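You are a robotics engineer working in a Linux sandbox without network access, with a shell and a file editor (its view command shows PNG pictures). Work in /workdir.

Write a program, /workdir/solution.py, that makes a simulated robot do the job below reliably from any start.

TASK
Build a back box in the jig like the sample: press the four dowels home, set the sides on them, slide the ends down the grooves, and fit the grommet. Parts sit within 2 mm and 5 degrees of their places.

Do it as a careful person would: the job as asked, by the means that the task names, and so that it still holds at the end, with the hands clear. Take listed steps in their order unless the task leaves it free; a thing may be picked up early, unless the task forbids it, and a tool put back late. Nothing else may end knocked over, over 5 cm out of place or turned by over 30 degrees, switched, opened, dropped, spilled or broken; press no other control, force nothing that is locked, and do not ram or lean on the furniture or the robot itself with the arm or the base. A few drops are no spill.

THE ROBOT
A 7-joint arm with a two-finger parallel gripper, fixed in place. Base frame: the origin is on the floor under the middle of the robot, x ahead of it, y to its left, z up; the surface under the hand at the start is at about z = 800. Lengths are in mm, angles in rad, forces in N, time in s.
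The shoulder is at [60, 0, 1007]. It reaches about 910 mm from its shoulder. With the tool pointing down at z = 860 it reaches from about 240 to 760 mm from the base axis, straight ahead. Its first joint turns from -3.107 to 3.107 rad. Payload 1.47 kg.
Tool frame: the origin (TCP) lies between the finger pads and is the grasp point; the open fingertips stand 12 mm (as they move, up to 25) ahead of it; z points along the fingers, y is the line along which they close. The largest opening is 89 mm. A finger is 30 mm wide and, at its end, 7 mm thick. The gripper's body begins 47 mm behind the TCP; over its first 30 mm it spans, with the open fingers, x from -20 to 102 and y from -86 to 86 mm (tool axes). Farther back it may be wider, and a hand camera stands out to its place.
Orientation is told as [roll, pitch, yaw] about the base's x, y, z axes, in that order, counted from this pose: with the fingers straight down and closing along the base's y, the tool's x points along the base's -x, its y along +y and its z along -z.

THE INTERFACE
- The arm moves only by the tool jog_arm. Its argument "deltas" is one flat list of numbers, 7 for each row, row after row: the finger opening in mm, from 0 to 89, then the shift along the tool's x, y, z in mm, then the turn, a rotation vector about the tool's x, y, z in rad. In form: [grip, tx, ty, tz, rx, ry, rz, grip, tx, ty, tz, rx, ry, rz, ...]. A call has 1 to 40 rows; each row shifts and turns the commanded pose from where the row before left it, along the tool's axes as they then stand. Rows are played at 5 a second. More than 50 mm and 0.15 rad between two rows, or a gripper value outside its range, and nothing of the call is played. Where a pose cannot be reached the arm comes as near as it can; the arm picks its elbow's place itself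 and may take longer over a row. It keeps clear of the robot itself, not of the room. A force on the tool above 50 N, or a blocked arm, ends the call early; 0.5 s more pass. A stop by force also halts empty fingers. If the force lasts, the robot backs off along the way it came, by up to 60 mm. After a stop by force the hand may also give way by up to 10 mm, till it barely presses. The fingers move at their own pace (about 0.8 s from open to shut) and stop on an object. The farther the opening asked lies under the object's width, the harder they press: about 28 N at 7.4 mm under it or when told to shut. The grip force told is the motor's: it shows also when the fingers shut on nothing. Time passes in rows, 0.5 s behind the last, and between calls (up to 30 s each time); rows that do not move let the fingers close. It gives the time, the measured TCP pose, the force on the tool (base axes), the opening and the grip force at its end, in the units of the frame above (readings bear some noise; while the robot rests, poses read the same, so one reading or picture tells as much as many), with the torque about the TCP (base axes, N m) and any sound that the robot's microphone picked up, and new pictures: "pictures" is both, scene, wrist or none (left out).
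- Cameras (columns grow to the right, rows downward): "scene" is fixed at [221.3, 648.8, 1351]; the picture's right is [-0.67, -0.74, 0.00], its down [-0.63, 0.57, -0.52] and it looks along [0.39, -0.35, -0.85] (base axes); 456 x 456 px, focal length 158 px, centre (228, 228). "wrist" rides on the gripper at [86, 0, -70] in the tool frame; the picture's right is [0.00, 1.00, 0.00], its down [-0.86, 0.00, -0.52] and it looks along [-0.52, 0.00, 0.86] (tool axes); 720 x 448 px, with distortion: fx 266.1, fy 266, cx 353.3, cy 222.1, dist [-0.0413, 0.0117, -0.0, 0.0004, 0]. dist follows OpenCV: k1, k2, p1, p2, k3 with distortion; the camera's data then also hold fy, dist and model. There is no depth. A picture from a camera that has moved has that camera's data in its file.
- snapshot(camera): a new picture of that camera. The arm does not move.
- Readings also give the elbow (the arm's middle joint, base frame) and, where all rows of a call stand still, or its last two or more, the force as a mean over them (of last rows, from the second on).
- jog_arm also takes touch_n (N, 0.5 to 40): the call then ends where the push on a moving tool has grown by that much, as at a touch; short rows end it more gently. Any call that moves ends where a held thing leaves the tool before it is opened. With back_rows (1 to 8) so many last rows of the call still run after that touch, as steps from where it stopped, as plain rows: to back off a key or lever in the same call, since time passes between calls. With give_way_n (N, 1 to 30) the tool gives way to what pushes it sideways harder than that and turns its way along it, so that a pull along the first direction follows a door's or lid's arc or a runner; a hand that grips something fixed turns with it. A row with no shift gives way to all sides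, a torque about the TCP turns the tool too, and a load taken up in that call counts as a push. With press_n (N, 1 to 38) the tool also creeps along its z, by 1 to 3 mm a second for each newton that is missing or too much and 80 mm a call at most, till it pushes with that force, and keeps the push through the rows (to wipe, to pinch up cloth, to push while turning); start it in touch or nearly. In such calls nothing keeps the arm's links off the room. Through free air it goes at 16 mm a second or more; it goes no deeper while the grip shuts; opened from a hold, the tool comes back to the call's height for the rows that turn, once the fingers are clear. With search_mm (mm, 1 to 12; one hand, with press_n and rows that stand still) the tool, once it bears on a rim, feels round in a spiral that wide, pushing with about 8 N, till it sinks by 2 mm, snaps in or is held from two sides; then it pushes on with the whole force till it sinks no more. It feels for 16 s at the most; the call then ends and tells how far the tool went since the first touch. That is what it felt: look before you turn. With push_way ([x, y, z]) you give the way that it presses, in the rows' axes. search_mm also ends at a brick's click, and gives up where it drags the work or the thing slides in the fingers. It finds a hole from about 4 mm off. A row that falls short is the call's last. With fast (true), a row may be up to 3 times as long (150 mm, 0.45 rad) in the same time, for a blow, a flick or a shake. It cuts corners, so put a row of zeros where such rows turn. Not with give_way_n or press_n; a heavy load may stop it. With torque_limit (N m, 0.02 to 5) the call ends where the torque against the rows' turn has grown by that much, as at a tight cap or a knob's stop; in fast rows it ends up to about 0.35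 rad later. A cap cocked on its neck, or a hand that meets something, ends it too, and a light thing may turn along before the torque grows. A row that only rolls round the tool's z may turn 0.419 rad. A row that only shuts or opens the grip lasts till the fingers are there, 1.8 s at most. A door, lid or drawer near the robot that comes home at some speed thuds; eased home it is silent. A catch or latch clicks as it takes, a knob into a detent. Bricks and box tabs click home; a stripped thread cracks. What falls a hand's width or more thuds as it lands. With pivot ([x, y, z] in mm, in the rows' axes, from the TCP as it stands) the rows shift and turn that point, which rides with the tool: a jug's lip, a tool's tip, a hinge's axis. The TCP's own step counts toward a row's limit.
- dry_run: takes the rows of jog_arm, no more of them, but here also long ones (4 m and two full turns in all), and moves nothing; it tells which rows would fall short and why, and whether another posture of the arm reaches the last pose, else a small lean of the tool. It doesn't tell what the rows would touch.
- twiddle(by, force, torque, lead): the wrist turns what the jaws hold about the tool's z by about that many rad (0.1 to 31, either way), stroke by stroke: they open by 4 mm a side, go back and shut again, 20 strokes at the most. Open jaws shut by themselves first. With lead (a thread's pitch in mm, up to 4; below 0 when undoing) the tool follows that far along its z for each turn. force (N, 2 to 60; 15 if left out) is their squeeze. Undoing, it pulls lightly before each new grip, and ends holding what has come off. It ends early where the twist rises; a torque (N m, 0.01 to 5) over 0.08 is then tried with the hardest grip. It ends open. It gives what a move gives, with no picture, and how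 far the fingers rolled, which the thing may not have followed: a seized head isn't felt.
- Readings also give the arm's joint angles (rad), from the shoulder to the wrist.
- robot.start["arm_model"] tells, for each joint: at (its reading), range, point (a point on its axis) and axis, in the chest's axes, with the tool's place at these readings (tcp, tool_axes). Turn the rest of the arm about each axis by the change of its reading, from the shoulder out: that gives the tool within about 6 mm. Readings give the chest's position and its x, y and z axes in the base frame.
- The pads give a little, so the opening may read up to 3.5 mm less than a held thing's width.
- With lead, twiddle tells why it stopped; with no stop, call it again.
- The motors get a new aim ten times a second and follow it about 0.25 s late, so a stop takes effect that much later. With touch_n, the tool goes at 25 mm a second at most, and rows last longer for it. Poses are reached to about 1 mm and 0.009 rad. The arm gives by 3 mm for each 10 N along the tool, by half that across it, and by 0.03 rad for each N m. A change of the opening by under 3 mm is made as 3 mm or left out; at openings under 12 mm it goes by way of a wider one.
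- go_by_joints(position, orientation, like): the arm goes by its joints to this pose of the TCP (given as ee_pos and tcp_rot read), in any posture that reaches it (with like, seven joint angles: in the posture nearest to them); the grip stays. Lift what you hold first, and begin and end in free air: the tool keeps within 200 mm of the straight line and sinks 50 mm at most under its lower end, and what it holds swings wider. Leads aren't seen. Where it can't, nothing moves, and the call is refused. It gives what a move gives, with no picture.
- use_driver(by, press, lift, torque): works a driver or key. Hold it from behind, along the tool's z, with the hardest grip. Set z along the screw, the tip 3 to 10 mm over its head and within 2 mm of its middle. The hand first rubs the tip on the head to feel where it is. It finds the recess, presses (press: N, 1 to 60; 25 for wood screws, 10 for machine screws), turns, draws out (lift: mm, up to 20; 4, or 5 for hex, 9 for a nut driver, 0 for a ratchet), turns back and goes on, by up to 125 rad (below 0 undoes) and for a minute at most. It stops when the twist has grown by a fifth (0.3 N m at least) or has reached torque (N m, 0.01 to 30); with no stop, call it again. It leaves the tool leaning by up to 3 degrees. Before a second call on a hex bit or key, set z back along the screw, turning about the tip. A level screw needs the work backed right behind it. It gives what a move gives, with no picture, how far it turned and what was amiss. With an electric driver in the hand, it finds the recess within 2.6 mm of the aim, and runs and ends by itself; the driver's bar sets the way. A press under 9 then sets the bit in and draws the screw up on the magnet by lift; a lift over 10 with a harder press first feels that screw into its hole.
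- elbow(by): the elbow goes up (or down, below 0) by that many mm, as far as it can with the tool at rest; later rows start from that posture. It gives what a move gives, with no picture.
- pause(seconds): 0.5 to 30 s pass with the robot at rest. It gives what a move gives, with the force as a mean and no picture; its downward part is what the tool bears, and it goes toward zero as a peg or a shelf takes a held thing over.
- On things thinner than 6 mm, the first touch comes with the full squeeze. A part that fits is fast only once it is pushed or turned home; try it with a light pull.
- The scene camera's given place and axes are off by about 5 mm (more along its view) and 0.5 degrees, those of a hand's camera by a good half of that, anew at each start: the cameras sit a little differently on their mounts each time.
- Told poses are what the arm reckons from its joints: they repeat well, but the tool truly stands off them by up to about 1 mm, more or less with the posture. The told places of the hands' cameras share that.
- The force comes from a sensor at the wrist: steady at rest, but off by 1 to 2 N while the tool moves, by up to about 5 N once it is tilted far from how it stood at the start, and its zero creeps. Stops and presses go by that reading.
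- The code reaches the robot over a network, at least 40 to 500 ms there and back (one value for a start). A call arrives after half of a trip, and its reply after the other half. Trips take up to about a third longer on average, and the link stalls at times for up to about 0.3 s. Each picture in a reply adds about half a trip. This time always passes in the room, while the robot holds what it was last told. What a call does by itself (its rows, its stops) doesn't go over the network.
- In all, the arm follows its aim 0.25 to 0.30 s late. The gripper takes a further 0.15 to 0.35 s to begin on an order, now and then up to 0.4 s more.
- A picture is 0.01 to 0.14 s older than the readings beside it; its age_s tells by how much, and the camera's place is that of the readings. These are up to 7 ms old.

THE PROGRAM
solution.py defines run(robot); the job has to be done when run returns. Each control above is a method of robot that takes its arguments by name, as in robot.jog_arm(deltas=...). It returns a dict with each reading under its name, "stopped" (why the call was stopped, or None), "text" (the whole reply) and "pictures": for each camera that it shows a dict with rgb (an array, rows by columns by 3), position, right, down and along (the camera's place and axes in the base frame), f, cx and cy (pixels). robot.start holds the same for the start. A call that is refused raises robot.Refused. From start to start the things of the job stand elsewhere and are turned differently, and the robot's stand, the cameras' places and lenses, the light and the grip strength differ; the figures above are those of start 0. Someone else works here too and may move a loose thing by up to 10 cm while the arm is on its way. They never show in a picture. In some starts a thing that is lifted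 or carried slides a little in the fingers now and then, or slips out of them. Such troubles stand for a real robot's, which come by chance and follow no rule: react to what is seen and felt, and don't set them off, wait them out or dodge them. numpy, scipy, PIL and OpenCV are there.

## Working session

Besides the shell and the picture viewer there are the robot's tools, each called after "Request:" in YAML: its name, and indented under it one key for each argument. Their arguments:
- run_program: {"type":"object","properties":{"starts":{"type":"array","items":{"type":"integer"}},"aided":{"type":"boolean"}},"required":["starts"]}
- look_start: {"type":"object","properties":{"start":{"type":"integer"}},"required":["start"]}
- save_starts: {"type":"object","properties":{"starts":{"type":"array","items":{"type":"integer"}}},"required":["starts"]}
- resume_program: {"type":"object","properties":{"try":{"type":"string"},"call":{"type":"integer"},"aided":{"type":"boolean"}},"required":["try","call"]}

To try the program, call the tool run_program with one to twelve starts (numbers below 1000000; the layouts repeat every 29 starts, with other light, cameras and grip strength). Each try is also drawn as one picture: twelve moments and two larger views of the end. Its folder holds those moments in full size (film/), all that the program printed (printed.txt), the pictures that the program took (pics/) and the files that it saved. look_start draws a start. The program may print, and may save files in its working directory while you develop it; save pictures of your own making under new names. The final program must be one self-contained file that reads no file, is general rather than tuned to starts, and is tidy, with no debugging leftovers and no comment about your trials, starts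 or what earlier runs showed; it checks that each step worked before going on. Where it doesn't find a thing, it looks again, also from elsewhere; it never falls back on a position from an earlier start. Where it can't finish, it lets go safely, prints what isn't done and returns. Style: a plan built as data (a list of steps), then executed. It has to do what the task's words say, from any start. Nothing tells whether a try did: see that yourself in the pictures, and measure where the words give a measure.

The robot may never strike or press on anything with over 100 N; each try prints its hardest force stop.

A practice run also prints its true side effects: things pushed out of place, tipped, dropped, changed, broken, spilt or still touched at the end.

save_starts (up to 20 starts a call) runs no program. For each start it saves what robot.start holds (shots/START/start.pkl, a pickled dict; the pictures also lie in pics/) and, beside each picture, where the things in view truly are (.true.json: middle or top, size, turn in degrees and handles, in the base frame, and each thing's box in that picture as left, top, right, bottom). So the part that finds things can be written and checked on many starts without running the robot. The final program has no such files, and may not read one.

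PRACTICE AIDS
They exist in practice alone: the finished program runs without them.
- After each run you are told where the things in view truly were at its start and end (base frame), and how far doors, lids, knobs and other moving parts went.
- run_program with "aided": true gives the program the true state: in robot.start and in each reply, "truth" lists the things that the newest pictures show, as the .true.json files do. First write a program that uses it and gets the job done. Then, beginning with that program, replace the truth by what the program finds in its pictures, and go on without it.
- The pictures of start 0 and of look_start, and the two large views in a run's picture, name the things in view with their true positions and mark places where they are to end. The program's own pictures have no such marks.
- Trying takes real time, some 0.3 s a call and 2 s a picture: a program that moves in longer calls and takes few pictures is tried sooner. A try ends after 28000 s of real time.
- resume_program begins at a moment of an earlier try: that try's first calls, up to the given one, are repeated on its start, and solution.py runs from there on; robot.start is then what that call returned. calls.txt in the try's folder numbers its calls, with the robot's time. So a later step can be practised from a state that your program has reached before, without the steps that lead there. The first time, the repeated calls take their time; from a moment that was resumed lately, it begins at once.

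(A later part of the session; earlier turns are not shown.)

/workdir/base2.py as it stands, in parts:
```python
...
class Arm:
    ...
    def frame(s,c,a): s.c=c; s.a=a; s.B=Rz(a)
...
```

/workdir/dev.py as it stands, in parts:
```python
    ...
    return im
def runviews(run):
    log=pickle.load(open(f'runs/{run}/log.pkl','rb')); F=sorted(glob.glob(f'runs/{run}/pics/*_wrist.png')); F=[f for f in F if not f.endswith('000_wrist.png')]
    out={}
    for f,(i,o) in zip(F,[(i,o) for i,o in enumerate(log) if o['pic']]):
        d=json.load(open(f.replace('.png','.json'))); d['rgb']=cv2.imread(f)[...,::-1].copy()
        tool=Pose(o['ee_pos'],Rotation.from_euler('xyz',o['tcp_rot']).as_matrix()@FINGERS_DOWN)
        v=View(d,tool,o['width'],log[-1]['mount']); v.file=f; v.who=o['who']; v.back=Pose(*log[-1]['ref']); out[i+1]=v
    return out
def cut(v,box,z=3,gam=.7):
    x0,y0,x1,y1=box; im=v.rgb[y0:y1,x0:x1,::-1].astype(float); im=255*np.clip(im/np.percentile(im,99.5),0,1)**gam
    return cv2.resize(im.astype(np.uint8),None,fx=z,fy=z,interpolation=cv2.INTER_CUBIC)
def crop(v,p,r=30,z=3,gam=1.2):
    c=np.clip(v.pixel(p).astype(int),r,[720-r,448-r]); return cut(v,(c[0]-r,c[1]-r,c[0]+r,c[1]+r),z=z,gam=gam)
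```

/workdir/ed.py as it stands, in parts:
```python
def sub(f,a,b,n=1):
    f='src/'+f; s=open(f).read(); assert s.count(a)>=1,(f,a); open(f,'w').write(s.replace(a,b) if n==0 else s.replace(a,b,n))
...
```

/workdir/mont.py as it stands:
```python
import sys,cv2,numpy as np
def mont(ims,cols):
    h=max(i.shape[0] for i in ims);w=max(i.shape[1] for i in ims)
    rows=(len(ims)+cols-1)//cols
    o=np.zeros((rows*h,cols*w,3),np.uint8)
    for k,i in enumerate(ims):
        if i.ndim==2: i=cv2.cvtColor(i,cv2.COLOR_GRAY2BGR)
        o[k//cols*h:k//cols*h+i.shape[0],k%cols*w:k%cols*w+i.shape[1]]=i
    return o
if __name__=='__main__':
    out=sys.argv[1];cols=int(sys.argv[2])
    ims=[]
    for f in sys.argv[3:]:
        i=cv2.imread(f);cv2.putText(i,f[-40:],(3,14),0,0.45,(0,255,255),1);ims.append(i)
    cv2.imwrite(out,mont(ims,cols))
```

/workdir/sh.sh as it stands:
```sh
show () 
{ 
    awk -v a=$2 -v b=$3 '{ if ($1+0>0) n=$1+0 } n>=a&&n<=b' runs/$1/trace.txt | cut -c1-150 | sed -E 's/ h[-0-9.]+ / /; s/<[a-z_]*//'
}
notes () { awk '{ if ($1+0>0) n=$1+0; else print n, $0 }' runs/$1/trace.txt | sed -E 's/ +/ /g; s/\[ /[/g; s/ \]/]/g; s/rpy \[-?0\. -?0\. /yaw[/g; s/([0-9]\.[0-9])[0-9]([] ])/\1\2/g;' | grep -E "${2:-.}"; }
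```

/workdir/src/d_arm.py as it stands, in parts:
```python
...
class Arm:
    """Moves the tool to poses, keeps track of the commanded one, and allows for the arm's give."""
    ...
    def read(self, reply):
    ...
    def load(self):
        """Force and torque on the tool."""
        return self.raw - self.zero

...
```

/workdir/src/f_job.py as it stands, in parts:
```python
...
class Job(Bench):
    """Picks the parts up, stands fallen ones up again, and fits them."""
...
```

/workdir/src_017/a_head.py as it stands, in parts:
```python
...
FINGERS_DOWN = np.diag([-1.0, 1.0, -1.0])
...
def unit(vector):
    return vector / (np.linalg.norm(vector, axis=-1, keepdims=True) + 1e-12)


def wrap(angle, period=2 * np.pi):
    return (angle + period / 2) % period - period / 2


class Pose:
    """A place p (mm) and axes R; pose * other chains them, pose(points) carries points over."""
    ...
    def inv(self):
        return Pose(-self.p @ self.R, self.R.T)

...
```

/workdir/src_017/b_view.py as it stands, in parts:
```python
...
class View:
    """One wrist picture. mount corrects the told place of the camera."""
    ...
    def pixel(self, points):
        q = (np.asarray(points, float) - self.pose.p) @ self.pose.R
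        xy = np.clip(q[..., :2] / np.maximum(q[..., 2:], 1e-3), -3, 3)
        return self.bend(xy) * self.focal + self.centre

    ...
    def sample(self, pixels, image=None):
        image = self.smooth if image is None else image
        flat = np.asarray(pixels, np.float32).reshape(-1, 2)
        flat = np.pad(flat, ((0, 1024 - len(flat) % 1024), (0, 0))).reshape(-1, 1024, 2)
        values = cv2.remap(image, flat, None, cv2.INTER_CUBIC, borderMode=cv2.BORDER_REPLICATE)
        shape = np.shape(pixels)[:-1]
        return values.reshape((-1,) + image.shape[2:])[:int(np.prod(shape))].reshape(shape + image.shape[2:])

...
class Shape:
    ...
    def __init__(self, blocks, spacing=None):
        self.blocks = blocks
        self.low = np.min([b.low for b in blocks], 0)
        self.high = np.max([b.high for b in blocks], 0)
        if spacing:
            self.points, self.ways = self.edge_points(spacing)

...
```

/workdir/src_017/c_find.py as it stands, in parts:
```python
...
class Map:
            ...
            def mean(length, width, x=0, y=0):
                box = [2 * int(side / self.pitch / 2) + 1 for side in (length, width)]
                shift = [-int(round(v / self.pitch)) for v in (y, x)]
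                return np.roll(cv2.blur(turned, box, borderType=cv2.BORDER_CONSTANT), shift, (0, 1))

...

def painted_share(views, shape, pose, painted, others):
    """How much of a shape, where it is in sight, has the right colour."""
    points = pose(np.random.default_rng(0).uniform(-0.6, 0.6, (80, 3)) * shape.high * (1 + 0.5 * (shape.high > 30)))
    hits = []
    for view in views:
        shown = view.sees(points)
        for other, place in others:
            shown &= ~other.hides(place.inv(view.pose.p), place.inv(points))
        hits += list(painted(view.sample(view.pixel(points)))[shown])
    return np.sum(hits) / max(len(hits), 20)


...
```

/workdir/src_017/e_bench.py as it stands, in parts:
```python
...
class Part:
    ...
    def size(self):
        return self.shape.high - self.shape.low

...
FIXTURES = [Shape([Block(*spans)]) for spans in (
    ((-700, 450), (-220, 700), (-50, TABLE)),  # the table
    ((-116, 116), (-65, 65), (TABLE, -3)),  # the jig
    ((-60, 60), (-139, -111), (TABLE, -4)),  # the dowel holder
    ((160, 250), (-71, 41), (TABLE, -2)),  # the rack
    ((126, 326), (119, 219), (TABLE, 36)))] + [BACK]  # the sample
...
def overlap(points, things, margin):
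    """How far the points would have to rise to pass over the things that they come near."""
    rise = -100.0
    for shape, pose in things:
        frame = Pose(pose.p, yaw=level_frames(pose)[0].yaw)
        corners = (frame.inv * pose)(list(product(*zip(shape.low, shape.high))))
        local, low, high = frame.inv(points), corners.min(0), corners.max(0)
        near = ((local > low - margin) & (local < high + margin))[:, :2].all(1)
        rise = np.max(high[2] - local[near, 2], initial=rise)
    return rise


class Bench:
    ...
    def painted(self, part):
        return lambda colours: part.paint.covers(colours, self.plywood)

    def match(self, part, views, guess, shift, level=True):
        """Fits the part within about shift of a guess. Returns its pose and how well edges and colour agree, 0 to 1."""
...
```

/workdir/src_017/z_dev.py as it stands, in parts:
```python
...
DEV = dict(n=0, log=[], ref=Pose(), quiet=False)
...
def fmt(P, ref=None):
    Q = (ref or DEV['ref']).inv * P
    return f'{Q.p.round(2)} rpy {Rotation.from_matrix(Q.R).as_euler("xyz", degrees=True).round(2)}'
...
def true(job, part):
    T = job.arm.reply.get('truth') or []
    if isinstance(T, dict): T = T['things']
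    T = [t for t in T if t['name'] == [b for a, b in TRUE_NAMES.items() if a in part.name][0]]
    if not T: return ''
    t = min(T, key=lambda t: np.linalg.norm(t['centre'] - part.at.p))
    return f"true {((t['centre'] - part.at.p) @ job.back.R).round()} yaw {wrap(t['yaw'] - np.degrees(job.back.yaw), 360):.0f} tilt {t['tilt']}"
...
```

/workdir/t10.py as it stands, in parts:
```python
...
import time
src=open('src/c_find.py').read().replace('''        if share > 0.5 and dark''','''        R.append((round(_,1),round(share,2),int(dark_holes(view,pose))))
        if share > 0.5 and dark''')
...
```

View /workdir/v/jig.png

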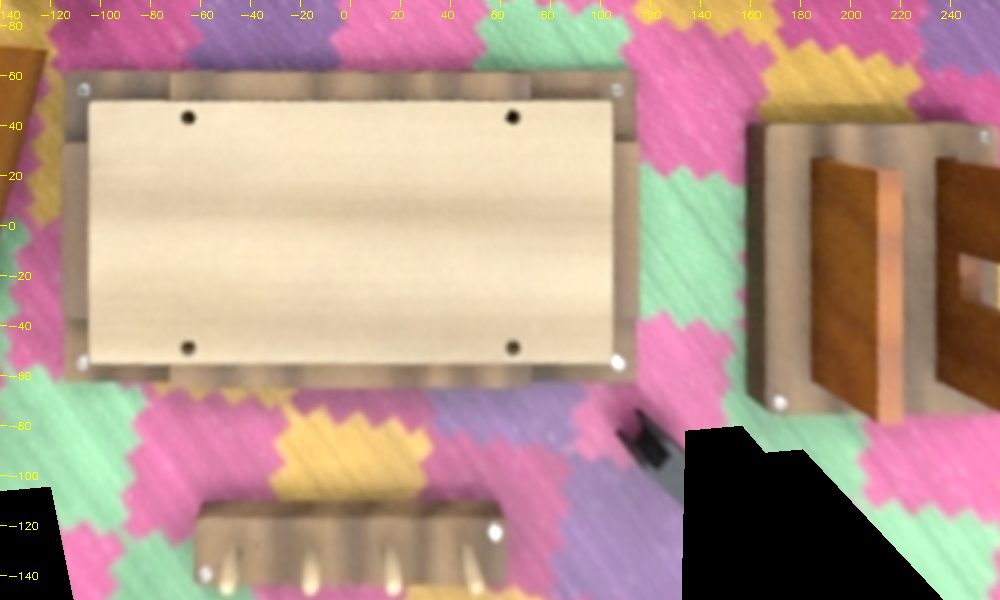

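```bash
cd /workdir && cat > off.py <<'E'
"""offline replay helpers"""
from dev import *
import warnings; warnings.simplefilter('ignore')
class FakeRobot:
    def __init__(s,n): s.start=pickle.load(open(f'shots/{n%29}/start.pkl','rb'))
def log_of(run): return pickle.load(open(f'runs/{run}/log.pkl','rb'))
def job_at(run,k,L=None):
    L=L or log_of(run); o=L[k-1]; j=Job(FakeRobot(int(run.split('start')[1].split('_')[0]))); s=o['job']
    j.back=Pose(*o['ref']); DEV['ref']=j.back; j.plywood=np.array(s['plywood']); j.held=s['held'] and Pose(*s['held'])
    for n,(P,d) in s['parts'].items(): j.parts[n].at=P and Pose(*P); j.parts[n].done=d
    j.arm.mount=o['mount']; j.arm.read(o); j.arm.aim=Pose(*o['aim']); j.arm.tips=np.array(s['tips']); j.arm.opening=o['opening']
    p=j.parts.get(s['part'])
    if p: p.handled=True
    return j,p
def truths(run,k0,k1,name,L=None):
    L=L or log_of(run); seen=[]
    for k in range(k0,k1+1):
        T=L[k-1].get('truth') or []
        if isinstance(T,dict): T=T['things']
        b=Pose(*L[-1]['ref'])
        for t in T:
            if name in t['name']:
                s=f"{b.inv(t['centre']).round()} yaw {wrap(t['yaw']-np.degrees(b.yaw),360):.0f} tilt {t['tilt']}"
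                if s not in seen: seen.append(s); print(' ',k,s)
import dev
def quiet(q=True): dev.say=(lambda *a:None) if q else print
quiet()
E
cat > t1.py <<'E'
from off import *
for run,a,b,n in (('31',281,304,'side'),('32',170,193,'side'),('38',254,272,'side'),('41',233,250,'side'),('44',216,242,'side'),('50',300,315,'side'),('51',344,371,'side'),('42',396,413,'notched'),('41',543,551,'grommet'),('31',30,56,'dowel'),('45',91,111,'dowel')):
    print(run,n); truths('017_start'+run,a,b,n)
E
python3 t1.py; . ./sh.sh; show 017_start45 276 290; show 017_start38 262 272
```

```text
31 side
  283 [-2. 45. 22.] yaw -180 tilt 0
  283 [-117.   -4.    5.] yaw -3 tilt 90
32 side
  184 [-101. -176.   -9.] yaw -22 tilt 90
  184 [-241.    7.    6.] yaw -150 tilt 0
38 side
  256 [-155.  -23.   -9.] yaw 112 tilt 90
  256 [-356.  -40.    6.] yaw 127 tilt 0
41 side
  235 [ 0. 44. 22.] yaw -180 tilt 0
  235 [-55. -25.  18.] yaw 22 tilt 124
44 side
  218 [-321.   35.    5.] yaw -166 tilt 0
  218 [-35. -13.   9.] yaw -176 tilt 81
50 side
  306 [-222.  -66.    5.] yaw -112 tilt 0
  306 [-54. -91.  -4.] yaw -176 tilt 73
51 side
  346 [-0. 43. 22.] yaw -179 tilt 0
  346 [-298.  -34.   -9.] yaw 78 tilt 90
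42 notched
  398 [91. -4. 52.] yaw 2 tilt 28
41 grommet
  545 [111. -73.  -4.] yaw 90 tilt 103
31 dowel
  32 [-54. -38.  14.] yaw 2 tilt 0
  32 [ -16. -125.    2.] yaw 0 tilt 0
  33 [  14. -125.    2.] yaw 0 tilt 0
  33 [  44. -125.    2.] yaw 0 tilt 0
45 dowel
  93 [-62.  44.   6.] yaw 1 tilt 1
  93 [ -16. -126.    2.] yaw -0 tilt 0
  93 [  15. -126.    2.] yaw -0 tilt 0
  93 [57. 12. 14.] yaw -0 tilt 0
276 rise [-221.6 -95.1 28.2] a[0.6 -0.2 0.2] z[-0.3 0.2] F[-0.0 0.0 0.9] T[-0.02 0.01 0.00] w 52.1   
277 travel [-160.4 -95.7 81.3] a[0.4 0.4 -0.3] z[-0.0 0.2] F[0.1 -0.1 0.9] T[-0.01 -0.00 0.00] w 52.1   
    grip [3.58 8.51 0.  ] rpy [90.    0.   64.74] 0.0
278 travel [-201.6 -95.2 39.8] a[0.6 -0.1 -0.3] z[-51.8 0.0] F[-0.1 0.6 0.6] T[-0.06 0.09 0.08] w 52.1   PIC
    match near side [-220.99  -94.6   -10.  ] rpy [  90.      0.   -179.91] 0.98 1.0
    grip [3.58 8.51 0.  ] rpy [90.    0.   64.74] 0.0
279 settle [-202.6 -94.8 27.7] a[0.6 -0.0 -0.2] z[-51.8 0.0] F[-0.1 0.4 1.0] T[-0.06 0.09 0.06] w 52.1   
280 rise [-202.6 -94.7 9.2] a[0.6 -0.2 -0.0] z[-51.8 0.0] F[-0.3 -0.0 0.1] T[0.01 -0.05 -0.02] w 52.1   
281 pick [-202.7 -94.9 9.0] a[0.8 -0.0 0.2] z[-51.8 0.0] F[-0.3 -0.0 0.1] T[0.02 -0.04 -0.02] w 52.1   PIC
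    match near side [-221.02  -94.67  -10.  ] rpy [ 90.     0.   179.99] 0.97 1.0
282 grip [-202.6 -94.9 8.9] a[0.7 0.0 0.3] z[-51.9 0.0] F[-0.1 0.0 0.1] T[0.01 0.02 -0.02] w 42.0   
283 rise [-202.6 -94.8 20.5] a[0.6 -0.0 0.7] z[-51.9 0.0] F[-0.1 -0.1 -0.7] T[0.02 -0.01 -0.02] w 42.0   
284 travel [-240.4 -95.3 122.2] a[1.5 -0.0 0.2] z[24.2 -0.1] F[0.2 -0.4 -0.7] T[0.04 -0.11 -0.06] w 42.0   
285 rise [-240.1 -95.0 102.2] a[0.6 -0.3 0.0] z[24.3 -0.0] F[0.1 0.2 1.0] T[0.00 -0.03 0.01] w 42.0 STOP 16: F changed by as much as was a
286 put [-240.1 -95.0 102.2] a[0.6 -0.3 0.0] z[24.2 -0.2] F[0.1 0.1 0.7] T[0.03 -0.01 0.00] w 42.0   PIC
287 grip [-240.1 -95.0 102.2] a[0.6 -0.3 0.0] z[24.2 -0.1] F[-0.0 0.0 0.6] T[-0.01 -0.01 0.00] w 52.1   
288 rise [-240.1 -95.3 208.0] a[0.0 0.0 0.0] z[24.2 -0.0] F[-0.1 0.1 0.6] T[-0.01 -0.00 -0.01] w 52.1   
    TROUBLE out of reach
289 grip [-239.5 -95.4 208.4] a[-0.6 0.1 -0.4] z[24.2 -0.1] F[-0.0 0.0 0.7] T[-0.00 0.01 0.00] w 52.1   
290 rise [-238.6 -96.9 212.7] a[0.0 0.0 0.0] z[24.2 0.0] F[-0.1 0.1 0.5] T[-0.02 -0.02 -0.01] w 52.1   
    TROUBLE out of reach
262 travel [-153.7 -7.4 86.6] a[-0.2 0.0 0.7] z[0.2 0.0] F[-0.2 0.1 -0.4] T[0.00 -0.04 0.00] w 88.9   PIC
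263 travel [-132.0 -43.9 76.1] a[-0.6 0.3 0.2] z[-14.4 17.0] F[-0.4 0.1 -0.5] T[0.11 0.00 0.02] w 88.9   PIC
264 travel [-164.7 -16.5 86.9] a[0.1 0.2 0.4] z[0.0 -0.3] F[-0.4 0.0 -0.5] T[-0.01 -0.06 0.00] w 88.9   PIC
    match far side [-161.7    -8.27  -10.03] rpy [ 89.93   0.04 112.25] 0.51 0.97
265 travel [-147.2 -22.9 86.9] a[-0.4 0.3 0.9] z[0.1 0.3] F[-0.1 0.4 -0.4] T[-0.06 -0.02 0.00] w 88.9   PIC
266 travel [-126.2 -59.4 76.3] a[0.2 0.8 0.5] z[-14.8 16.8] F[-0.5 0.1 -0.4] T[0.11 -0.02 0.01] w 88.9   PIC
267 travel [-158.6 -31.3 86.8] a[0.4 -0.4 1.0] z[0.2 0.3] F[-0.3 0.1 -0.4] T[0.02 -0.03 0.00] w 88.9   PIC
    match far side [-155.55  -23.44   -9.84] rpy [ 90.07  -0.04 112.24] 0.55 1.0
268 travel [-357.1 -108.2 208.4] a[0.0 0.0 0.0] z[-1.1 19.4] F[0.4 0.2 -0.5] T[0.10 0.05 0.04] w 88.9   PIC
    TROUBLE out of reach
269 grip [-357.1 -108.0 208.4] a[-0.1 -0.2 0.0] z[-1.1 19.4] F[0.0 0.1 -0.5] T[0.08 0.02 0.03] w 88.9   
270 rise [-357.0 -108.3 224.4] a[0.0 0.0 0.0] z[-1.2 19.4] F[-0.1 -0.0 0.0] T[0.11 -0.02 0.00] w 88.9 STOP 5: the arm was blocked (arm n
    TROUBLE stopped in row 5: the arm was blocked (arm near the robot's body); the commanded pose is now the measured one
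271 grip [-356.9 -108.2 224.2] a[-0.1 -0.1 0.2] z[-1.2 19.4] F[0.0 -0.1 -0.1] T[0.11 0.02 0.02] w 88.9   
272 rise [-357.0 -108.2 224.0] a[0.0 0.0 0.0] z[-1.1 19.4] F[0.1 0.1 -0.3] T[0.09 0.01 0.02] w 88.9 STOP 2: the arm was blocked (arm nea
    TROUBLE stopped in row 2: the arm was blocked (arm near the robot's body); the commanded pose is now the measured one
```

```bash
cd /workdir && cat > t1.py <<'E'
from off import *
def wr(arm,pose):
    hand = pose(0, 0, -247); inward = arm.shoulder - hand
    w = hand + 76 * unit(inward - (inward @ pose.R[:, 2]) * pose.R[:, 2]); return np.linalg.norm(w-arm.shoulder), np.linalg.norm(hand-arm.shoulder)
import re
for run in sorted(glob.glob('runs/01[678]_*')):
    run=run[5:]; L=log_of(run); n=0
    for k,o in enumerate(L,1):
        s=o.get('stopped') or ''
        if ('out of reach' in o['text'] or 'body' in s or ('travel' in o['who'] and s)) and n<2:
            n+=1; j,_=job_at(run,k,L); a=j.arm
            print(run,k,o['who'][:12],a.pose.p.round(),'r%.0f'%np.linalg.norm((a.pose.p-a.shoulder)[:2]),'w%.0f %.0f'%wr(a,a.pose),np.round(o['joint angles'],2),s[14:60] or re.findall('.{20}out of reach.{60}',o['text'],re.S)[:1])
print(np.array(a.model['range']).T)
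for n in range(29):
    d=json.load(open(sorted(glob.glob(f'shots/{n}/pics/*true.json'))[0])); d=d['things'] if isinstance(d,dict) else d
    b=[t for t in d if 'plywood' in t['name']]
    if b: B=Pose(b[0]['centre'],yaw=np.radians(b[0]['yaw'])); print(n,B.inv(Arm(FakeRobot(n)).shoulder).round(),end=' ')
E
python3 t1.py
```

```text
016_start1 27 travel<go [296. 456. 873.] r513 w452 526 [ 0.8   0.26  0.32  2.01 -0.11  0.89  0.27]  8: the held thing left the tool; the commande
016_start1 108 travel<go [457. 478. 872.] r621 w557 631 [-1.81 -0.69  2.52  1.47  0.43  1.12 -0.27]  20: the held thing left the tool; the command
016_start22 217 travel<go [479. 454. 873.] r618 w554 629 [ 0.77  0.59  0.07  1.5  -0.05  1.06  0.14]  9: the held thing left the tool; the commande
016_start22 287 travel<go [349. 645. 916.] r706 w622 697 [ 1.26  0.86 -0.06  0.97 -0.24  1.23  1.32]  14: the held thing left the tool; the command
016_start27 182 travel<go [305. 612. 894.] r660 w599 673 [ 1.46  0.78 -0.44  1.18  0.33  1.24  0.94]  5: the held thing left the tool; the commande
016_start27 233 travel<go [627. 338. 914.] r661 w605 678 [ 0.74  0.75 -0.33  1.14  0.24  1.28 -0.3 ]  12: the held thing left the tool; the command
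016_start3 190 travel<go [434. 628. 894.] r731 w633 709 [ 1.01  1.45  0.04 -0.05  0.04  1.61  0.81]  10: the held thing left the tool; the command
016_start3 194 travel<go [416. 622. 970.] r717 w633 708 [ 1.05  1.32  0.06 -0.05 -0.04  1.7  -0.93] ['5.0, 258.9, 1027.9]\nout of reach, approached as far as the arm can: row 3 (row 3: joint 4 at']
017_start32 602 travel<go [333. 604. 894.] r663 w648 719 [-2.   -1.19  2.64  0.42  0.72  1.8  -1.38] ['3.0, 252.9, 1072.0]\nout of reach, approached as far as the arm can: row 24 (row 24: the arm ']
017_start32 604 rise<recover [333. 603. 908.] r662 w648 718 [-2.02 -1.19  2.69  0.37  0.68  1.83 -1.35] ['7.1, 251.0, 1071.1]\nout of reach, approached as far as the arm can: row 4 (row 4: joint 3 at']
017_start33 326 travel<go [214. 624. 892.] r643 w582 657 [ 0.65  1.06  1.24  1.25 -0.98  1.46 -1.38]  39: the held thing left the tool; the command
017_start38 268 travel<go [ -72.  686. 1024.] r698 w625 699 [-1.2  -0.71  2.98  0.95 -0.19  1.31  1.13] ['5.9, 218.0, 1195.0]\nout of reach, approached as far as the arm can: row 10 (row 10: the arm ']
017_start38 270 rise<recover [ -72.  685. 1040.] r698 w630 704 [-1.19 -0.73  2.96  0.88 -0.18  1.36  1.12]  5: the arm was blocked (arm near the robot's 
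017_start42 470 travel<go [ 96. 582. 891.] r584 w458 534 [-1.07 -0.43  2.79  1.91 -0.96  0.9   2.04] ['4.0, 155.9, 1251.8]\nout of reach, approached as far as the arm can: row 12 (row 12: the arm ']
017_start45 288 rise<let_go [ 348.  557. 1023.] r627 w649 713 [-1.71 -1.06  2.26  0.41  0.33  1.94 -1.32] ['8.6, 263.0, 1121.8]\nout of reach, approached as far as the arm can: row 14 (row 14: the arm ']
017_start45 290 rise<recover [ 347.  554. 1028.] r625 w648 713 [-1.75 -1.07  2.27  0.34  0.33  1.98 -1.31] ['8.0, 261.9, 1117.0]\nout of reach, approached as far as the arm can: row 2 (row 2: the arm is']
017_start50 162 travel<go [398. 485. 868.] r591 w505 581 [ 1.71  0.63 -0.87  1.74  0.48  0.93  0.57]  8: the force on the tool passed its limit at 
017_start50 171 travel<go [397. 482. 858.] r588 w498 574 [ 1.63  0.58 -0.74  1.78  0.36  0.85  0.62]  9: the held thing left the tool; the commande
017_start51 343 move<travel [288. 712. 905.] r748 w641 717 [ 1.44  1.04 -0.29  0.71  0.03  1.22  0.9 ]  5: the held thing left the tool; the commande
[[-3.05 -2.02 -3.05 -0.05 -3.05 -1.66 -3.05]
 [ 3.05  2.06  3.05  3.16  3.05  3.11  3.05]]
0 [  65. -592.  196.] 1 [  44. -577.  196.] 2 [ 135. -619.  196.] 4 [  18. -646.  196.] 8 [ -13. -662.  196.] 9 [ 234. -480.  196.] 10 [  79. -585.  196.] 13 [  44. -617.  196.] 14 [ 143. -625.  196.] 15 [ 112. -614.  196.] 18 [   6. -596.  196.] 19 [ 150. -646.  196.] 20 [  93. -554.  196.] 22 [ 113. -688.  196.] 23 [ 231. -492.  196.] 24 [-279. -399.  196.] 25 [ 132. -552.  196.] 26 [  70. -637.  196.] 28 [ 105. -634.  196.] 
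```

```bash
cd /workdir && cat > t1.py <<'E'
from off import *
import re
for run in sorted(glob.glob('runs/01[678]_*')):
    run=run[5:]; L=log_of(run); J=np.array([o['joint angles'] for o in L]); f=np.abs(J[:,2])>1.5
    for k in np.nonzero(f[1:]!=f[:-1])[0][:2]:
        P=[np.array(L[i]['ee_pos']) for i in (k-1,k,k+1)]
        print(run[2:],k+2,'in ' if f[k+1] else 'out',' '.join('r%.0f z%.0f'%(np.hypot(p[0]-60,p[1]),p[2]) for p in P),J[k-1,:3],J[k,:3],J[k+1,:3])
for run,k in (('017_start38',268),('017_start45',288),('017_start42',470)):
    print(re.findall('out of reach.*',log_of(run)[k-1]['text'])[0][:260])
E
python3 t1.py; grep -h "UNWOUND\|REFUSED" runs/01[78]*/trace.txt | cut -c1-140
```

```text
6_start1 35 in  r439 z872 r405 z857 r439 z872 [0.25 0.04 0.63] [ 0.31 -0.25  0.73] [-0.75 -0.2   1.71]
7_start31 695 in  r513 z833 r513 z865 r502 z922 [-0.12  0.84  1.05] [-0.14  0.79  1.08] [-0.36  0.83  1.55]
7_start31 697 out r502 z922 r458 z912 r502 z922 [-0.36  0.83  1.55] [-0.96  0.62  1.85] [-0.27  0.45  1.29]
7_start32 203 in  r549 z903 r538 z903 r497 z892 [0.2  0.51 0.96] [-0.09  0.74  1.33] [-0.6   0.31  1.55]
7_start32 204 out r538 z903 r497 z892 r539 z903 [-0.09  0.74  1.33] [-0.6   0.31  1.55] [0.12 0.5  1.02]
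7_start33 123 in  r669 z1033 r573 z1034 r556 z1034 [0.92 0.68 1.02] [0.01 0.34 1.4 ] [-0.6   0.46  1.65]
7_start33 125 out r556 z1034 r565 z1033 r524 z864 [-0.6   0.46  1.65] [-0.85  0.64  1.64] [-0.32  0.85  1.36]
7_start38 49 in  r373 z840 r338 z890 r363 z850 [ 0.88 -0.11  0.11] [ 1.24 -0.36 -0.36] [ 1.89 -1.09 -1.66]
7_start38 55 out r366 z824 r366 z836 r392 z852 [ 1.97 -1.13 -1.78] [ 1.94 -1.11 -1.73] [ 1.55  0.19 -0.39]
7_start41 134 in  r529 z899 r527 z922 r483 z911 [0.1  0.43 0.97] [-0.08  0.52  1.2 ] [-1.08  0.2   2.02]
7_start42 112 in  r526 z912 r482 z902 r526 z911 [0.28 0.42 1.04] [ 0.07 -0.18  1.17] [-0.92 -0.53  1.96]
out of reach, approached as far as the arm can: row 10 (row 10: the arm would meet the robot's body; short by 18.0 mm and 0.035 rad)
out of reach, approached as far as the arm can: row 14 (row 14: the arm is stretched; short by 5.0 mm and 0.0 rad)
out of reach, approached as far as the arm can: row 12 (row 12: the arm would meet the robot's body; short by 3.0 mm and 0.087 rad)
    UNWOUND 0.32 -0.58 [1.059, 0.768, -0.12, 0.941, -0.028, 1.321, -0.141] time_s: 1014.6
    UNWOUND 0.32 0.28 [0.494, 0.731, 0.012, 0.946, -0.012, 1.307, -0.201] time_s: 1298.0
    UNWOUND 0.39 0.51 [0.934, 0.719, 0.201, 0.949, 0.159, 1.504, -1.299] time_s: 2276.6
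```

```bash
cd /workdir && . ./sh.sh; show 017_start50 160 163; show 017_start50 170 171; cat > t1.py <<'E'
from off import *
truths('017_start50',10,306,'side'); print(); truths('017_start32',10,184,'side')
j,p=job_at('017_start50',161)
for n,q in j.parts.items(): print(n,fmt(q.at))
for run in sorted(glob.glob('runs/016_*')):
    J=np.array([o['joint angles'] for o in log_of(run[5:])]); print(run[14:],J[:,2].min().round(1),J[:,2].max().round(1),end=' | ')
E
python3 t1.py | awk '!/tilt/ || !s[int($3/8) int($4/8) $NF]++' | head -50
```

```text
160 travel [55.8 -135.8 45.2] a[-0.5 0.7 0.2] z[-3.1 22.2] F[0.3 0.0 -0.5] T[0.02 0.05 0.02] w 88.8   PIC
161 travel [28.1 -105.2 58.3] a[0.5 -0.2 0.1] z[0.0 -0.0] F[-0.1 -0.0 -0.1] T[0.00 0.00 -0.01] w 88.8   PIC
    match dowel 2 [ 48.8  -88.3  -11.75] rpy [ 2.45 82.98 51.83] 0.71 0.97
    FOUND dowel 2 [ 48.8  -88.3  -11.75] rpy [ 2.45 82.98 51.83] 0.71 true [-1. -0. -1.] yaw -41 tilt 90
    grip [1.5 0.  0. ] rpy [180. -90.   0.] 9.16
162 travel [46.1 -90.2 52.1] a[0.0 0.0 0.0] z[4.3 5.3] F[-1.5 -9.6 30.8] T[0.00 0.01 0.02] w 16.0 STOP 8: F passed its limit at 50 N (the rea
    TROUBLE stopped in row 8: the force on the tool passed its limit at 50 N (the readings are from after the stop); the commanded pose is now the mea
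163 grip [46.0 -90.5 51.8] a[0.2 0.3 0.3] z[4.3 5.3] F[-0.0 -0.8 2.5] T[0.03 0.03 0.00] w 16.0   
170 travel [29.7 -105.9 58.6] a[-0.4 -0.4 -0.2] z[0.1 -0.1] F[-0.0 -0.0 -0.2] T[0.01 -0.02 -0.01] w 88.8   PIC
    match dowel 2 [ 49.66 -89.1  -11.8 ] rpy [ 0.58 82.36 51.28] 0.66 0.98
    FOUND dowel 2 [ 49.66 -89.1  -11.8 ] rpy [ 0.58 82.36 51.28] 0.66 true [-0. -1. -1.] yaw -41 tilt 90
    grip [1.5 0.  0. ] rpy [180. -90.   0.] 9.16
171 travel [48.0 -92.6 42.3] a[0.0 0.0 0.0] z[5.1 6.0] F[-1.1 -1.3 9.9] T[-0.01 0.01 0.00] w 13.6 STOP 9: the held thing left the tool; the c
    TROUBLE stopped in row 9: the held thing left the tool; the commanded pose is now the measured one
  10 [-222.  -66.    5.] yaw -112 tilt 0
  10 [-55. -89.   5.] yaw -176 tilt 0
  165 [-56. -87.   5.] yaw -177 tilt 0
  171 [-52. -93.   5.] yaw -171 tilt 34
  174 [-55. -91.  -4.] yaw -175 tilt 73

  10 [-106. -168.    6.] yaw 2 tilt 0
  10 [-241.    7.    6.] yaw -150 tilt 0
  37 [-101. -176.   -9.] yaw -22 tilt 90
dowel 1 [  1.31 105.   -13.  ] rpy [-90.01  -0.   125.45]
dowel 2 [ 49.72 -67.77  -2.99] rpy [-0.17 -0.   90.02]
dowel 3 [ -15. -125.    1.] rpy [ 0.  0. 90.]
dowel 4 [  15. -125.    1.] rpy [ 0.  0. 90.]
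far side [-54.49 -87.99   5.  ] rpy [   0.      0.   -176.19]
near side [-221.29  -66.19    5.  ] rpy [   0.      0.   -112.05]
plain end [181. -15.   9.] rpy [ 0.  0. 90.]
notched end [229. -15.   9.] rpy [ 0.  0. 90.]
grommet [311.5  -52.19  -2.5 ] rpy [   0.      0.   -157.31]
0 -0.4 0.4 | 1 -0.3 2.7 | 10 -0.3 0.5 | 11 -1.2 -0.2 | 16 -1.2 -0.1 | 20 -0.7 0.2 | 21 -0.7 0.2 | 22 -0.6 0.5 | 27 -1.0 0.1 | 28 -0.5 0.2 | 3 -0.7 0.5 | 6 -1.2 -0.1 | 
```

```bash
cd /workdir && cat > t1.py <<'E'
from off import *
ims=[]
for run,ks,p,r,z in (('31',(32,33,34),(-54,-38,13),30,3),('45',(93,94,95),(57,12,13),30,3),('41',(235,236,237),(-55,-25,18),135,2/3),('44',(218,219,220),(-35,-13,9),135,2/3),('42',(398,399,400),(91,-4,52),90,1),('41',(544,545,546),(111,-73,-4),45,2)):
    V=runviews('017_start'+run); print(run,[k for k in V if ks[0]-3<k<ks[0]+28])
    ims+=[crop(V[k],V[k].back(p),r,z,.9) for k in ks if k in V]
ims+=[ims[0]*0]*(-len(ims)%6)
cv2.imwrite('v/nf.png',np.vstack([np.hstack(ims[i:i+6]) for i in range(0,len(ims),6)]))
E
python3 t1.py
```

```text
bash:  4352 Killed                     python3 t1.py
```

View /workdir/v/nf.png

```text
The path /workdir/v/nf.png does not exist. Please provide a valid path.
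```

```bash
cd /workdir && python3 - <<'E'
s=open('dev.py').read(); i=s.index('def runviews'); j=s.index('def cut(')
s=s[:i]+'''class runviews:
    def __init__(s,run):
        s.log=pickle.load(open(f'runs/{run}/log.pkl','rb')); F=sorted(glob.glob(f'runs/{run}/pics/*_wrist.png')); F=[f for f in F if not f.endswith('/000_wrist.png')]
        s.F=dict(zip([i+1 for i,o in enumerate(s.log) if o['pic']],F))
    def __iter__(s): return iter(s.F)
    def __contains__(s,k): return k in s.F
    def __getitem__(s,k):
        f=s.F[k]; o=s.log[k-1]; d=json.load(open(f.replace('.png','.json'))); d['rgb']=cv2.imread(f)[...,::-1].copy()
        tool=Pose(o['ee_pos'],Rotation.from_euler('xyz',o['tcp_rot']).as_matrix()@FINGERS_DOWN)
        v=View(d,tool,o['width'],s.log[-1]['mount']); v.file=f; v.who=o['who']; v.back=Pose(*s.log[-1]['ref']); return v
'''+s[j:]; open('dev.py','w').write(s)
E
python3 t1.py; free -m | head -2
```

```text
31 [32, 33, 34, 35, 36, 37, 38, 39, 40, 41, 42, 43, 44, 45, 46, 47, 48, 49, 50, 51, 52, 53, 54, 55, 56, 59]
45 [93, 94, 95, 96, 97, 98, 99, 100, 101, 102, 103, 104, 105, 106, 107, 108, 109, 110, 111, 114, 115, 116, 117, 118, 119, 120]
41 [235, 236, 237, 238, 239, 240, 241, 242, 243, 244, 245, 246, 247, 248, 249, 250, 253, 254, 255, 256, 257, 258, 259, 260, 261, 262]
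44 [218, 219, 220, 221, 222, 223, 224, 225, 226, 227, 228, 229, 230, 231, 232, 233, 234, 235, 236, 237, 238, 239, 240, 241, 242, 245]
42 [398, 399, 400, 401, 402, 403, 404, 405, 406, 407, 408, 409, 410, 411, 412, 413, 416, 417, 418, 419, 420, 421, 422, 425]
41 [545, 546, 547, 548, 549, 550, 551, 554, 555, 556, 557, 558, 559, 560, 561, 562, 563, 564, 565, 566, 567, 568, 569]
               total        used        free      shared  buff/cache   available
Mem:            3984         359        3522          13         323        3625
```

View /workdir/v/nf.png

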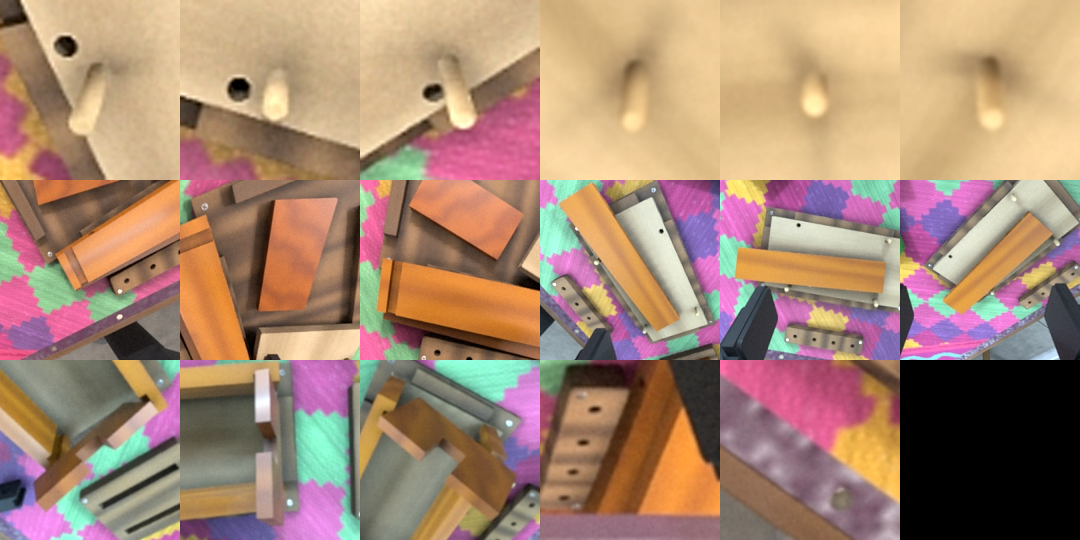

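```bash
cd /workdir && cat > t1.py <<'E'
from off import *
for run in sorted(glob.glob('runs/017_*')):
    L=log_of(run[5:]); F=sorted(glob.glob(run+'/pics/*_wrist.png')); print(run[14:],sum(o['pic'] for o in L),len(F),F[1][-13:-10],F[-1][-13:-10],end=' | ')
print(); truths('017_start41',10,551,'plywood')
E
python3 t1.py | awk '!/tilt/ || !s[int($3/8) int($4/8) int($NF/5)]++' | head -12; notes 017_start41 'STEP|TROUBLE|FOUND' | awk '$1>225 && $1<400' | cut -c1-130
```

```text
31 440 441 001 999 | 32 310 311 001 666 | 33 167 168 001 479 | 35 160 161 001 599 | 38 87 88 001 309 | 41 410 411 001 957 | 42 285 286 001 721 | 43 198 199 001 616 | 44 388 389 001 876 | 45 125 126 001 335 | 50 283 284 001 598 | 51 320 321 001 701 | 
  10 [ 1.  0. -4.] yaw 0 tilt 0bash: notes: command not found
```

```bash
cd /workdir && sed -i "s|F=sorted(glob.glob(f'runs/{run}/pics/\*_wrist.png')); F|F=sorted(glob.glob(f'runs/{run}/pics/*_wrist.png'),key=lambda f:int(f.split('/')[-1].split('_')[0])); F|" dev.py && grep -c "key=lambda f:int" dev.py; . ./sh.sh; notes 017_start41 'STEP|TROUBLE|FOUND|final' | awk '$1>570' | cut -c1-120 | head -24; python3 - <<'E' | awk '!/tilt/ || !s[int($3/8) int($4/8) int($NF/5)]++' | head -4
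from off import *
truths('017_start41',10,1000,'plywood')
E
```

```text
1
 STEP find_jig
584 TROUBLE the grommet was not found
586 STEP inspect
588 final [-1.1 -0.1 -1.4] rpy [-0.6 0.4 0.0] 0.5
591 TROUBLE the far side is not on its seat
599 FOUND far side [-128.1 -8.9 18.1] rpy [4.3 6.8 -146.5] 0.7 true [0. -0. -0.] yaw -147 tilt 8
647 TROUBLE the far side did not find its way in
660 FOUND far side [-277.9 -114.7 5.] yaw[0.0] 0.8 true [-0. 0. 1.] yaw 0 tilt 0
708 TROUBLE the far side did not find its way in
721 FOUND far side [-276.6 -114.7 5.] yaw[0.0] 0.8 true [0. -0. 1.] yaw 0 tilt 0
777 TROUBLE the far side did not find its way in
779 final [1.8 1.3 -0.7] rpy [2.8 -2.7 -1.5] 0.51
780 TROUBLE the near side is not where it was
804 TROUBLE the near side was not found
822 FOUND near side [-7.4 40.6 44.1] rpy [0.3 11.4 179.7] 0.8 true [0. -0. 1.] yaw -180 tilt 11
870 TROUBLE the near side did not find its way in
882 FOUND near side [-241.1 -35.7 5.] yaw[-165.0] 0.7 true [-0. 0. 1.] yaw -165 tilt 0
930 TROUBLE the near side did not find its way in
932 final [3.2 5.3 0.4] rpy [0.3 -2.2 0.] 0.44
933 TROUBLE the plain end is not where it was
960 TROUBLE the plain end was not found
987 TROUBLE the plain end was not found
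1005 TROUBLE the plain end was not found
1007 final [0.1 -0.7 -0.2] rpy [-0.4 0.4 -0.8] 0.89
  10 [ 1.  0. -4.] yaw 0 tilt 0
  830 [117. -18.   4.] yaw -18 tilt 1
```

```bash
cd /workdir && . ./sh.sh; show 017_start41 588 592; grep -h "final" runs/016_*/trace.txt | awk '{print $NF}' | sort -n | head -8 | tr '\n' ' '
```

```text
588 travel [-50.0 -26.1 120.7] a[-0.0 -0.4 -0.1] z[-0.0 11.4] F[-0.3 -0.1 -0.2] T[0.01 0.02 0.01] w 88.5   PIC
    final [-1.17 -0.12 -1.43] rpy [-0.63  0.47  0.08] 0.5
589 grip [-50.0 -26.2 120.7] a[0.1 -0.2 -0.0] z[-0.0 11.4] F[-0.0 0.0 -0.2] T[0.00 0.01 0.01] w 0.0   
590 travel [0.2 44.2 91.1] a[-0.3 -0.2 -0.1] z[-0.1 0.1] F[-0.2 0.3 -0.2] T[-0.02 -0.03 0.00] w 0.0   
591 rise [-0.1 44.2 62.9] a[0.1 -0.2 0.1] z[-0.1 0.1] F[0.0 -0.3 0.0] T[0.00 0.01 0.00] w 0.0   
    TROUBLE the far side is not on its seat
592 grip [0.1 44.2 62.8] a[-0.0 -0.1 0.2] z[-0.1 0.1] F[0.0 -0.3 -0.0] T[0.01 0.03 0.00] w 9.9   
0.23 0.49 0.52 0.52 0.53 0.53 0.54 0.54 
```

```bash
cd /workdir && . ./sh.sh; python3 - <<'E' | awk '!/tilt/ || !s[int($3/8) int($4/8) int($NF/5)]++' | head -12
from off import *
truths('017_start41',230,592,'side')
E
for r in 0 1 10 11 16 20 21 27 28; do echo -n "$r: "; grep -h "final" runs/016_start$r/trace.txt | awk '{printf "%s ", $NF}'; echo; done
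```

```text
  235 [ 0. 44. 22.] yaw -180 tilt 0
  235 [-55. -25.  18.] yaw 22 tilt 124
  380 [-108.   -6.   21.] yaw -150 tilt 5
  394 [-63. -24.  22.] yaw 40 tilt 111
  397 [-63. -22.  16.] yaw 40 tilt 118
  512 [-128.   -9.   18.] yaw -147 tilt 8
0: 0.95 0.54 0.95 0.92 0.78 
1: 0.99 0.54 0.93 0.88 0.79 
10: 0.86 0.52 0.91 0.89 0.73 
11: 0.93 0.52 0.9 0.93 0.74 
16: 1.0 0.54 0.91 0.87 0.74 
20: 0.67 0.87 0.96 0.88 0.73 
21: 0.75 0.79 0.88 0.89 0.68 
27: 0.68 0.53 0.95 0.9 0.76 
28: 0.94 0.55 0.93 0.92 0.73 
```

```bash
cd /workdir && cp -r src src_018 && cat > e1.py <<'E'
from ed import *
sub('c_find.py','def painted_share(','''def coloured_places(views, shape, centre, half, painted, alike):
    """Poses, any way up, at which a shape shows its colour in all the views; alike are other things of that colour."""
    masks = []
    for view in views:
        own = np.ones(view.rgb.shape[:2], np.float32)
        for other, pose in alike:
            cv2.fillConvexPoly(own, cv2.convexHull(view.pixel(pose(other.corners)).round().astype(np.int32)), 0.6)
        masks.append(cv2.GaussianBlur(painted(view.smooth) * cv2.erode(own, np.ones((5, 5))), (0, 0), 1.5))

    def score(points):
        return sum(view.sample(view.pixel(points), mask) for view, mask in zip(views, masks)).mean(-1)

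    random, found = np.random.default_rng(0), []
    outline = random.permutation(shape.points)[:80]
    outline = outline - 0.7 * np.sign(outline)
    seeds = centre + random.uniform(-1, 1, (40000, 3)) * (half, half, 40)
    seeds = seeds[np.argsort(-score(seeds[:, None] + shape.high[2] / 2 * np.array([X, Y, -X, -Y])))[:300]]
    for _ in range(6):
        places, turns = random.choice(seeds, 3000), Rotation.from_quat(random.normal(size=(3000, 4)))
        for spread in 0.75 ** np.arange(12):
            best = np.argsort(-score(places[:, None] + outline @ turns.inv().as_matrix()))[np.arange(400) % 10]
            steps = random.normal(size=(400, 6)) * spread * (np.arange(400) >= 10)[:, None]
            places = places[best] + 12 * steps[:, :3]
            turns = turns[best] * Rotation.from_rotvec(steps[:, 3:] * 16 / np.sqrt(shape.high @ shape.high - shape.high ** 2))
        found.append(Pose(places[0], turns[0].as_matrix()))
    return found


def painted_share(''')
sub('b_view.py','''        if spacing:
''','''        self.corners = np.array(list(product(*zip(self.low, self.high))))
        if spacing:
''')
sub('e_bench.py','(frame.inv * pose)(list(product(*zip(shape.low, shape.high))))','(frame.inv * pose)(shape.corners)')
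E
python3 e1.py; cat > t1.py <<'E'
from off import *
import time
for run,k,tp in (('31',283,(-117,-4,5)),('32',187,(-101,-176,-9)),('38',256,(-155,-23,-9)),('41',235,(-55,-25,18)),('44',218,(-35,-13,9)),('50',309,(-54,-91,-4)),('51',346,(-298,-34,-9)),('42',398,(91,-4,52)),('41',545,(111,-73,-4))):
    run='017_start'+run; V=runviews(run); j,p=job_at(run,k,V.log); views=[V[k+i] for i in range(3)]
    alike=[(o.shape,o.at) for o in j.parts.values() if o is not p and o.paint is p.paint]+[(FIXTURES[4],j.back)]
    t=time.time(); G=coloured_places(views,p.shape,(*p.at.p[:2],j.back.p[2]+25),120+p.size.max()/2,j.painted(p),alike); t=time.time()-t
    print(run[9:],p.name,j.back.inv(p.at.p).round(),'%.1fs'%t,end=' ')
    for g in G:
        m,l=j.match(p,views,g,6,False); print('| %.0f>%.0f t%.0f %.2f'%(np.linalg.norm(j.back.inv(g.p)-tp),np.linalg.norm(j.back.inv(m.p)-tp),np.degrees(np.arccos(m.R[2,2])),l),end=' ')
    print()
E
python3 t1.py
```

```text
31 near side [-54. -35.   6.] 0.8s | 65>65 t164 0.00 | 39>40 t160 0.23 | 16>19 t27 0.25 | 36>32 t157 0.24 | 14>16 t150 0.20 | 20>20 t32 0.16 
32 far side [-106. -169.    5.] 0.8s | 27>28 t30 0.22 | 25>27 t150 0.18 | 22>18 t23 0.15 | 20>24 t28 0.16 | 24>27 t148 0.16 | 24>28 t29 0.22 
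38 far side [-81.   2.   5.] 0.9s | 27>19 t27 0.21 | 28>18 t32 0.18 | 27>26 t148 0.12 | 25>21 t157 0.13 | 25>19 t11 0.32 | 25>22 t18 0.11 
41 near side [-14. -44.   5.] 0.8s | 44>39 t167 0.29 | 109>120 t97 0.39 | 104>108 t105 0.40 | 100>100 t78 0.33 | 36>36 t163 0.22 | 104>108 t76 0.42 
44 far side [-0. 44.  5.] 0.8s | 69>67 t54 0.30 | 71>73 t66 0.19 | 65>70 t132 0.19 | 30>39 t138 0.16 | 50>55 t142 0.16 | 63>57 t33 0.13 
50 far side [-54. -88.   5.] 0.8s | 36>59 t138 0.21 | 50>58 t121 0.25 | 50>60 t129 0.07 | 44>48 t143 0.19 | 51>41 t44 0.35 | 57>58 t120 0.25 
51 near side [-273.  -43.    6.] 0.8s | 41>39 t146 0.18 | 62>70 t135 0.11 | 48>45 t13 0.15 | 48>55 t147 0.20 | 51>61 t38 0.12 | 60>61 t38 0.09 
42 notched end [87. -0.  5.] 0.9s | 153>150 t99 0.42 | 157>151 t94 0.37 | 158>157 t96 0.51 | 175>178 t81 0.25 | 145>144 t105 0.36 | 164>165 t90 0.20 
41 grommet [ 104. -124.   -2.] 0.8s | 165>163 t132 0.40 | 163>167 t56 0.41 | 166>160 t122 0.32 | 164>165 t59 0.38 | 165>163 t124 0.53 | 164>168 t156 0.49 
```

```bash
cd /workdir && cat > t2.py <<'E'
from off import *
ims=[]
for run,k in (('31',283),('41',235),('44',218),('50',309),('42',398),('41',545)):
    run='017_start'+run; V=runviews(run); j,p=job_at(run,k,V.log); v=V[k+1]
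    m=j.painted(p)(v.smooth); im=(255*(v.rgb[...,::-1]/255.)**.7).astype(np.uint8).copy()
    im[cv2.morphologyEx(m.astype(np.uint8),cv2.MORPH_GRADIENT,np.ones((3,3),np.uint8))>0]=(255,255,0)
    ims.append(cv2.resize(im[:400,90:630],None,fx=.65,fy=.65,interpolation=cv2.INTER_AREA))
cv2.imwrite('v/nf.png',np.vstack([np.hstack(ims[i:i+3]) for i in range(0,len(ims),3)]))
E
python3 t2.py
```

```text
(no output)
```

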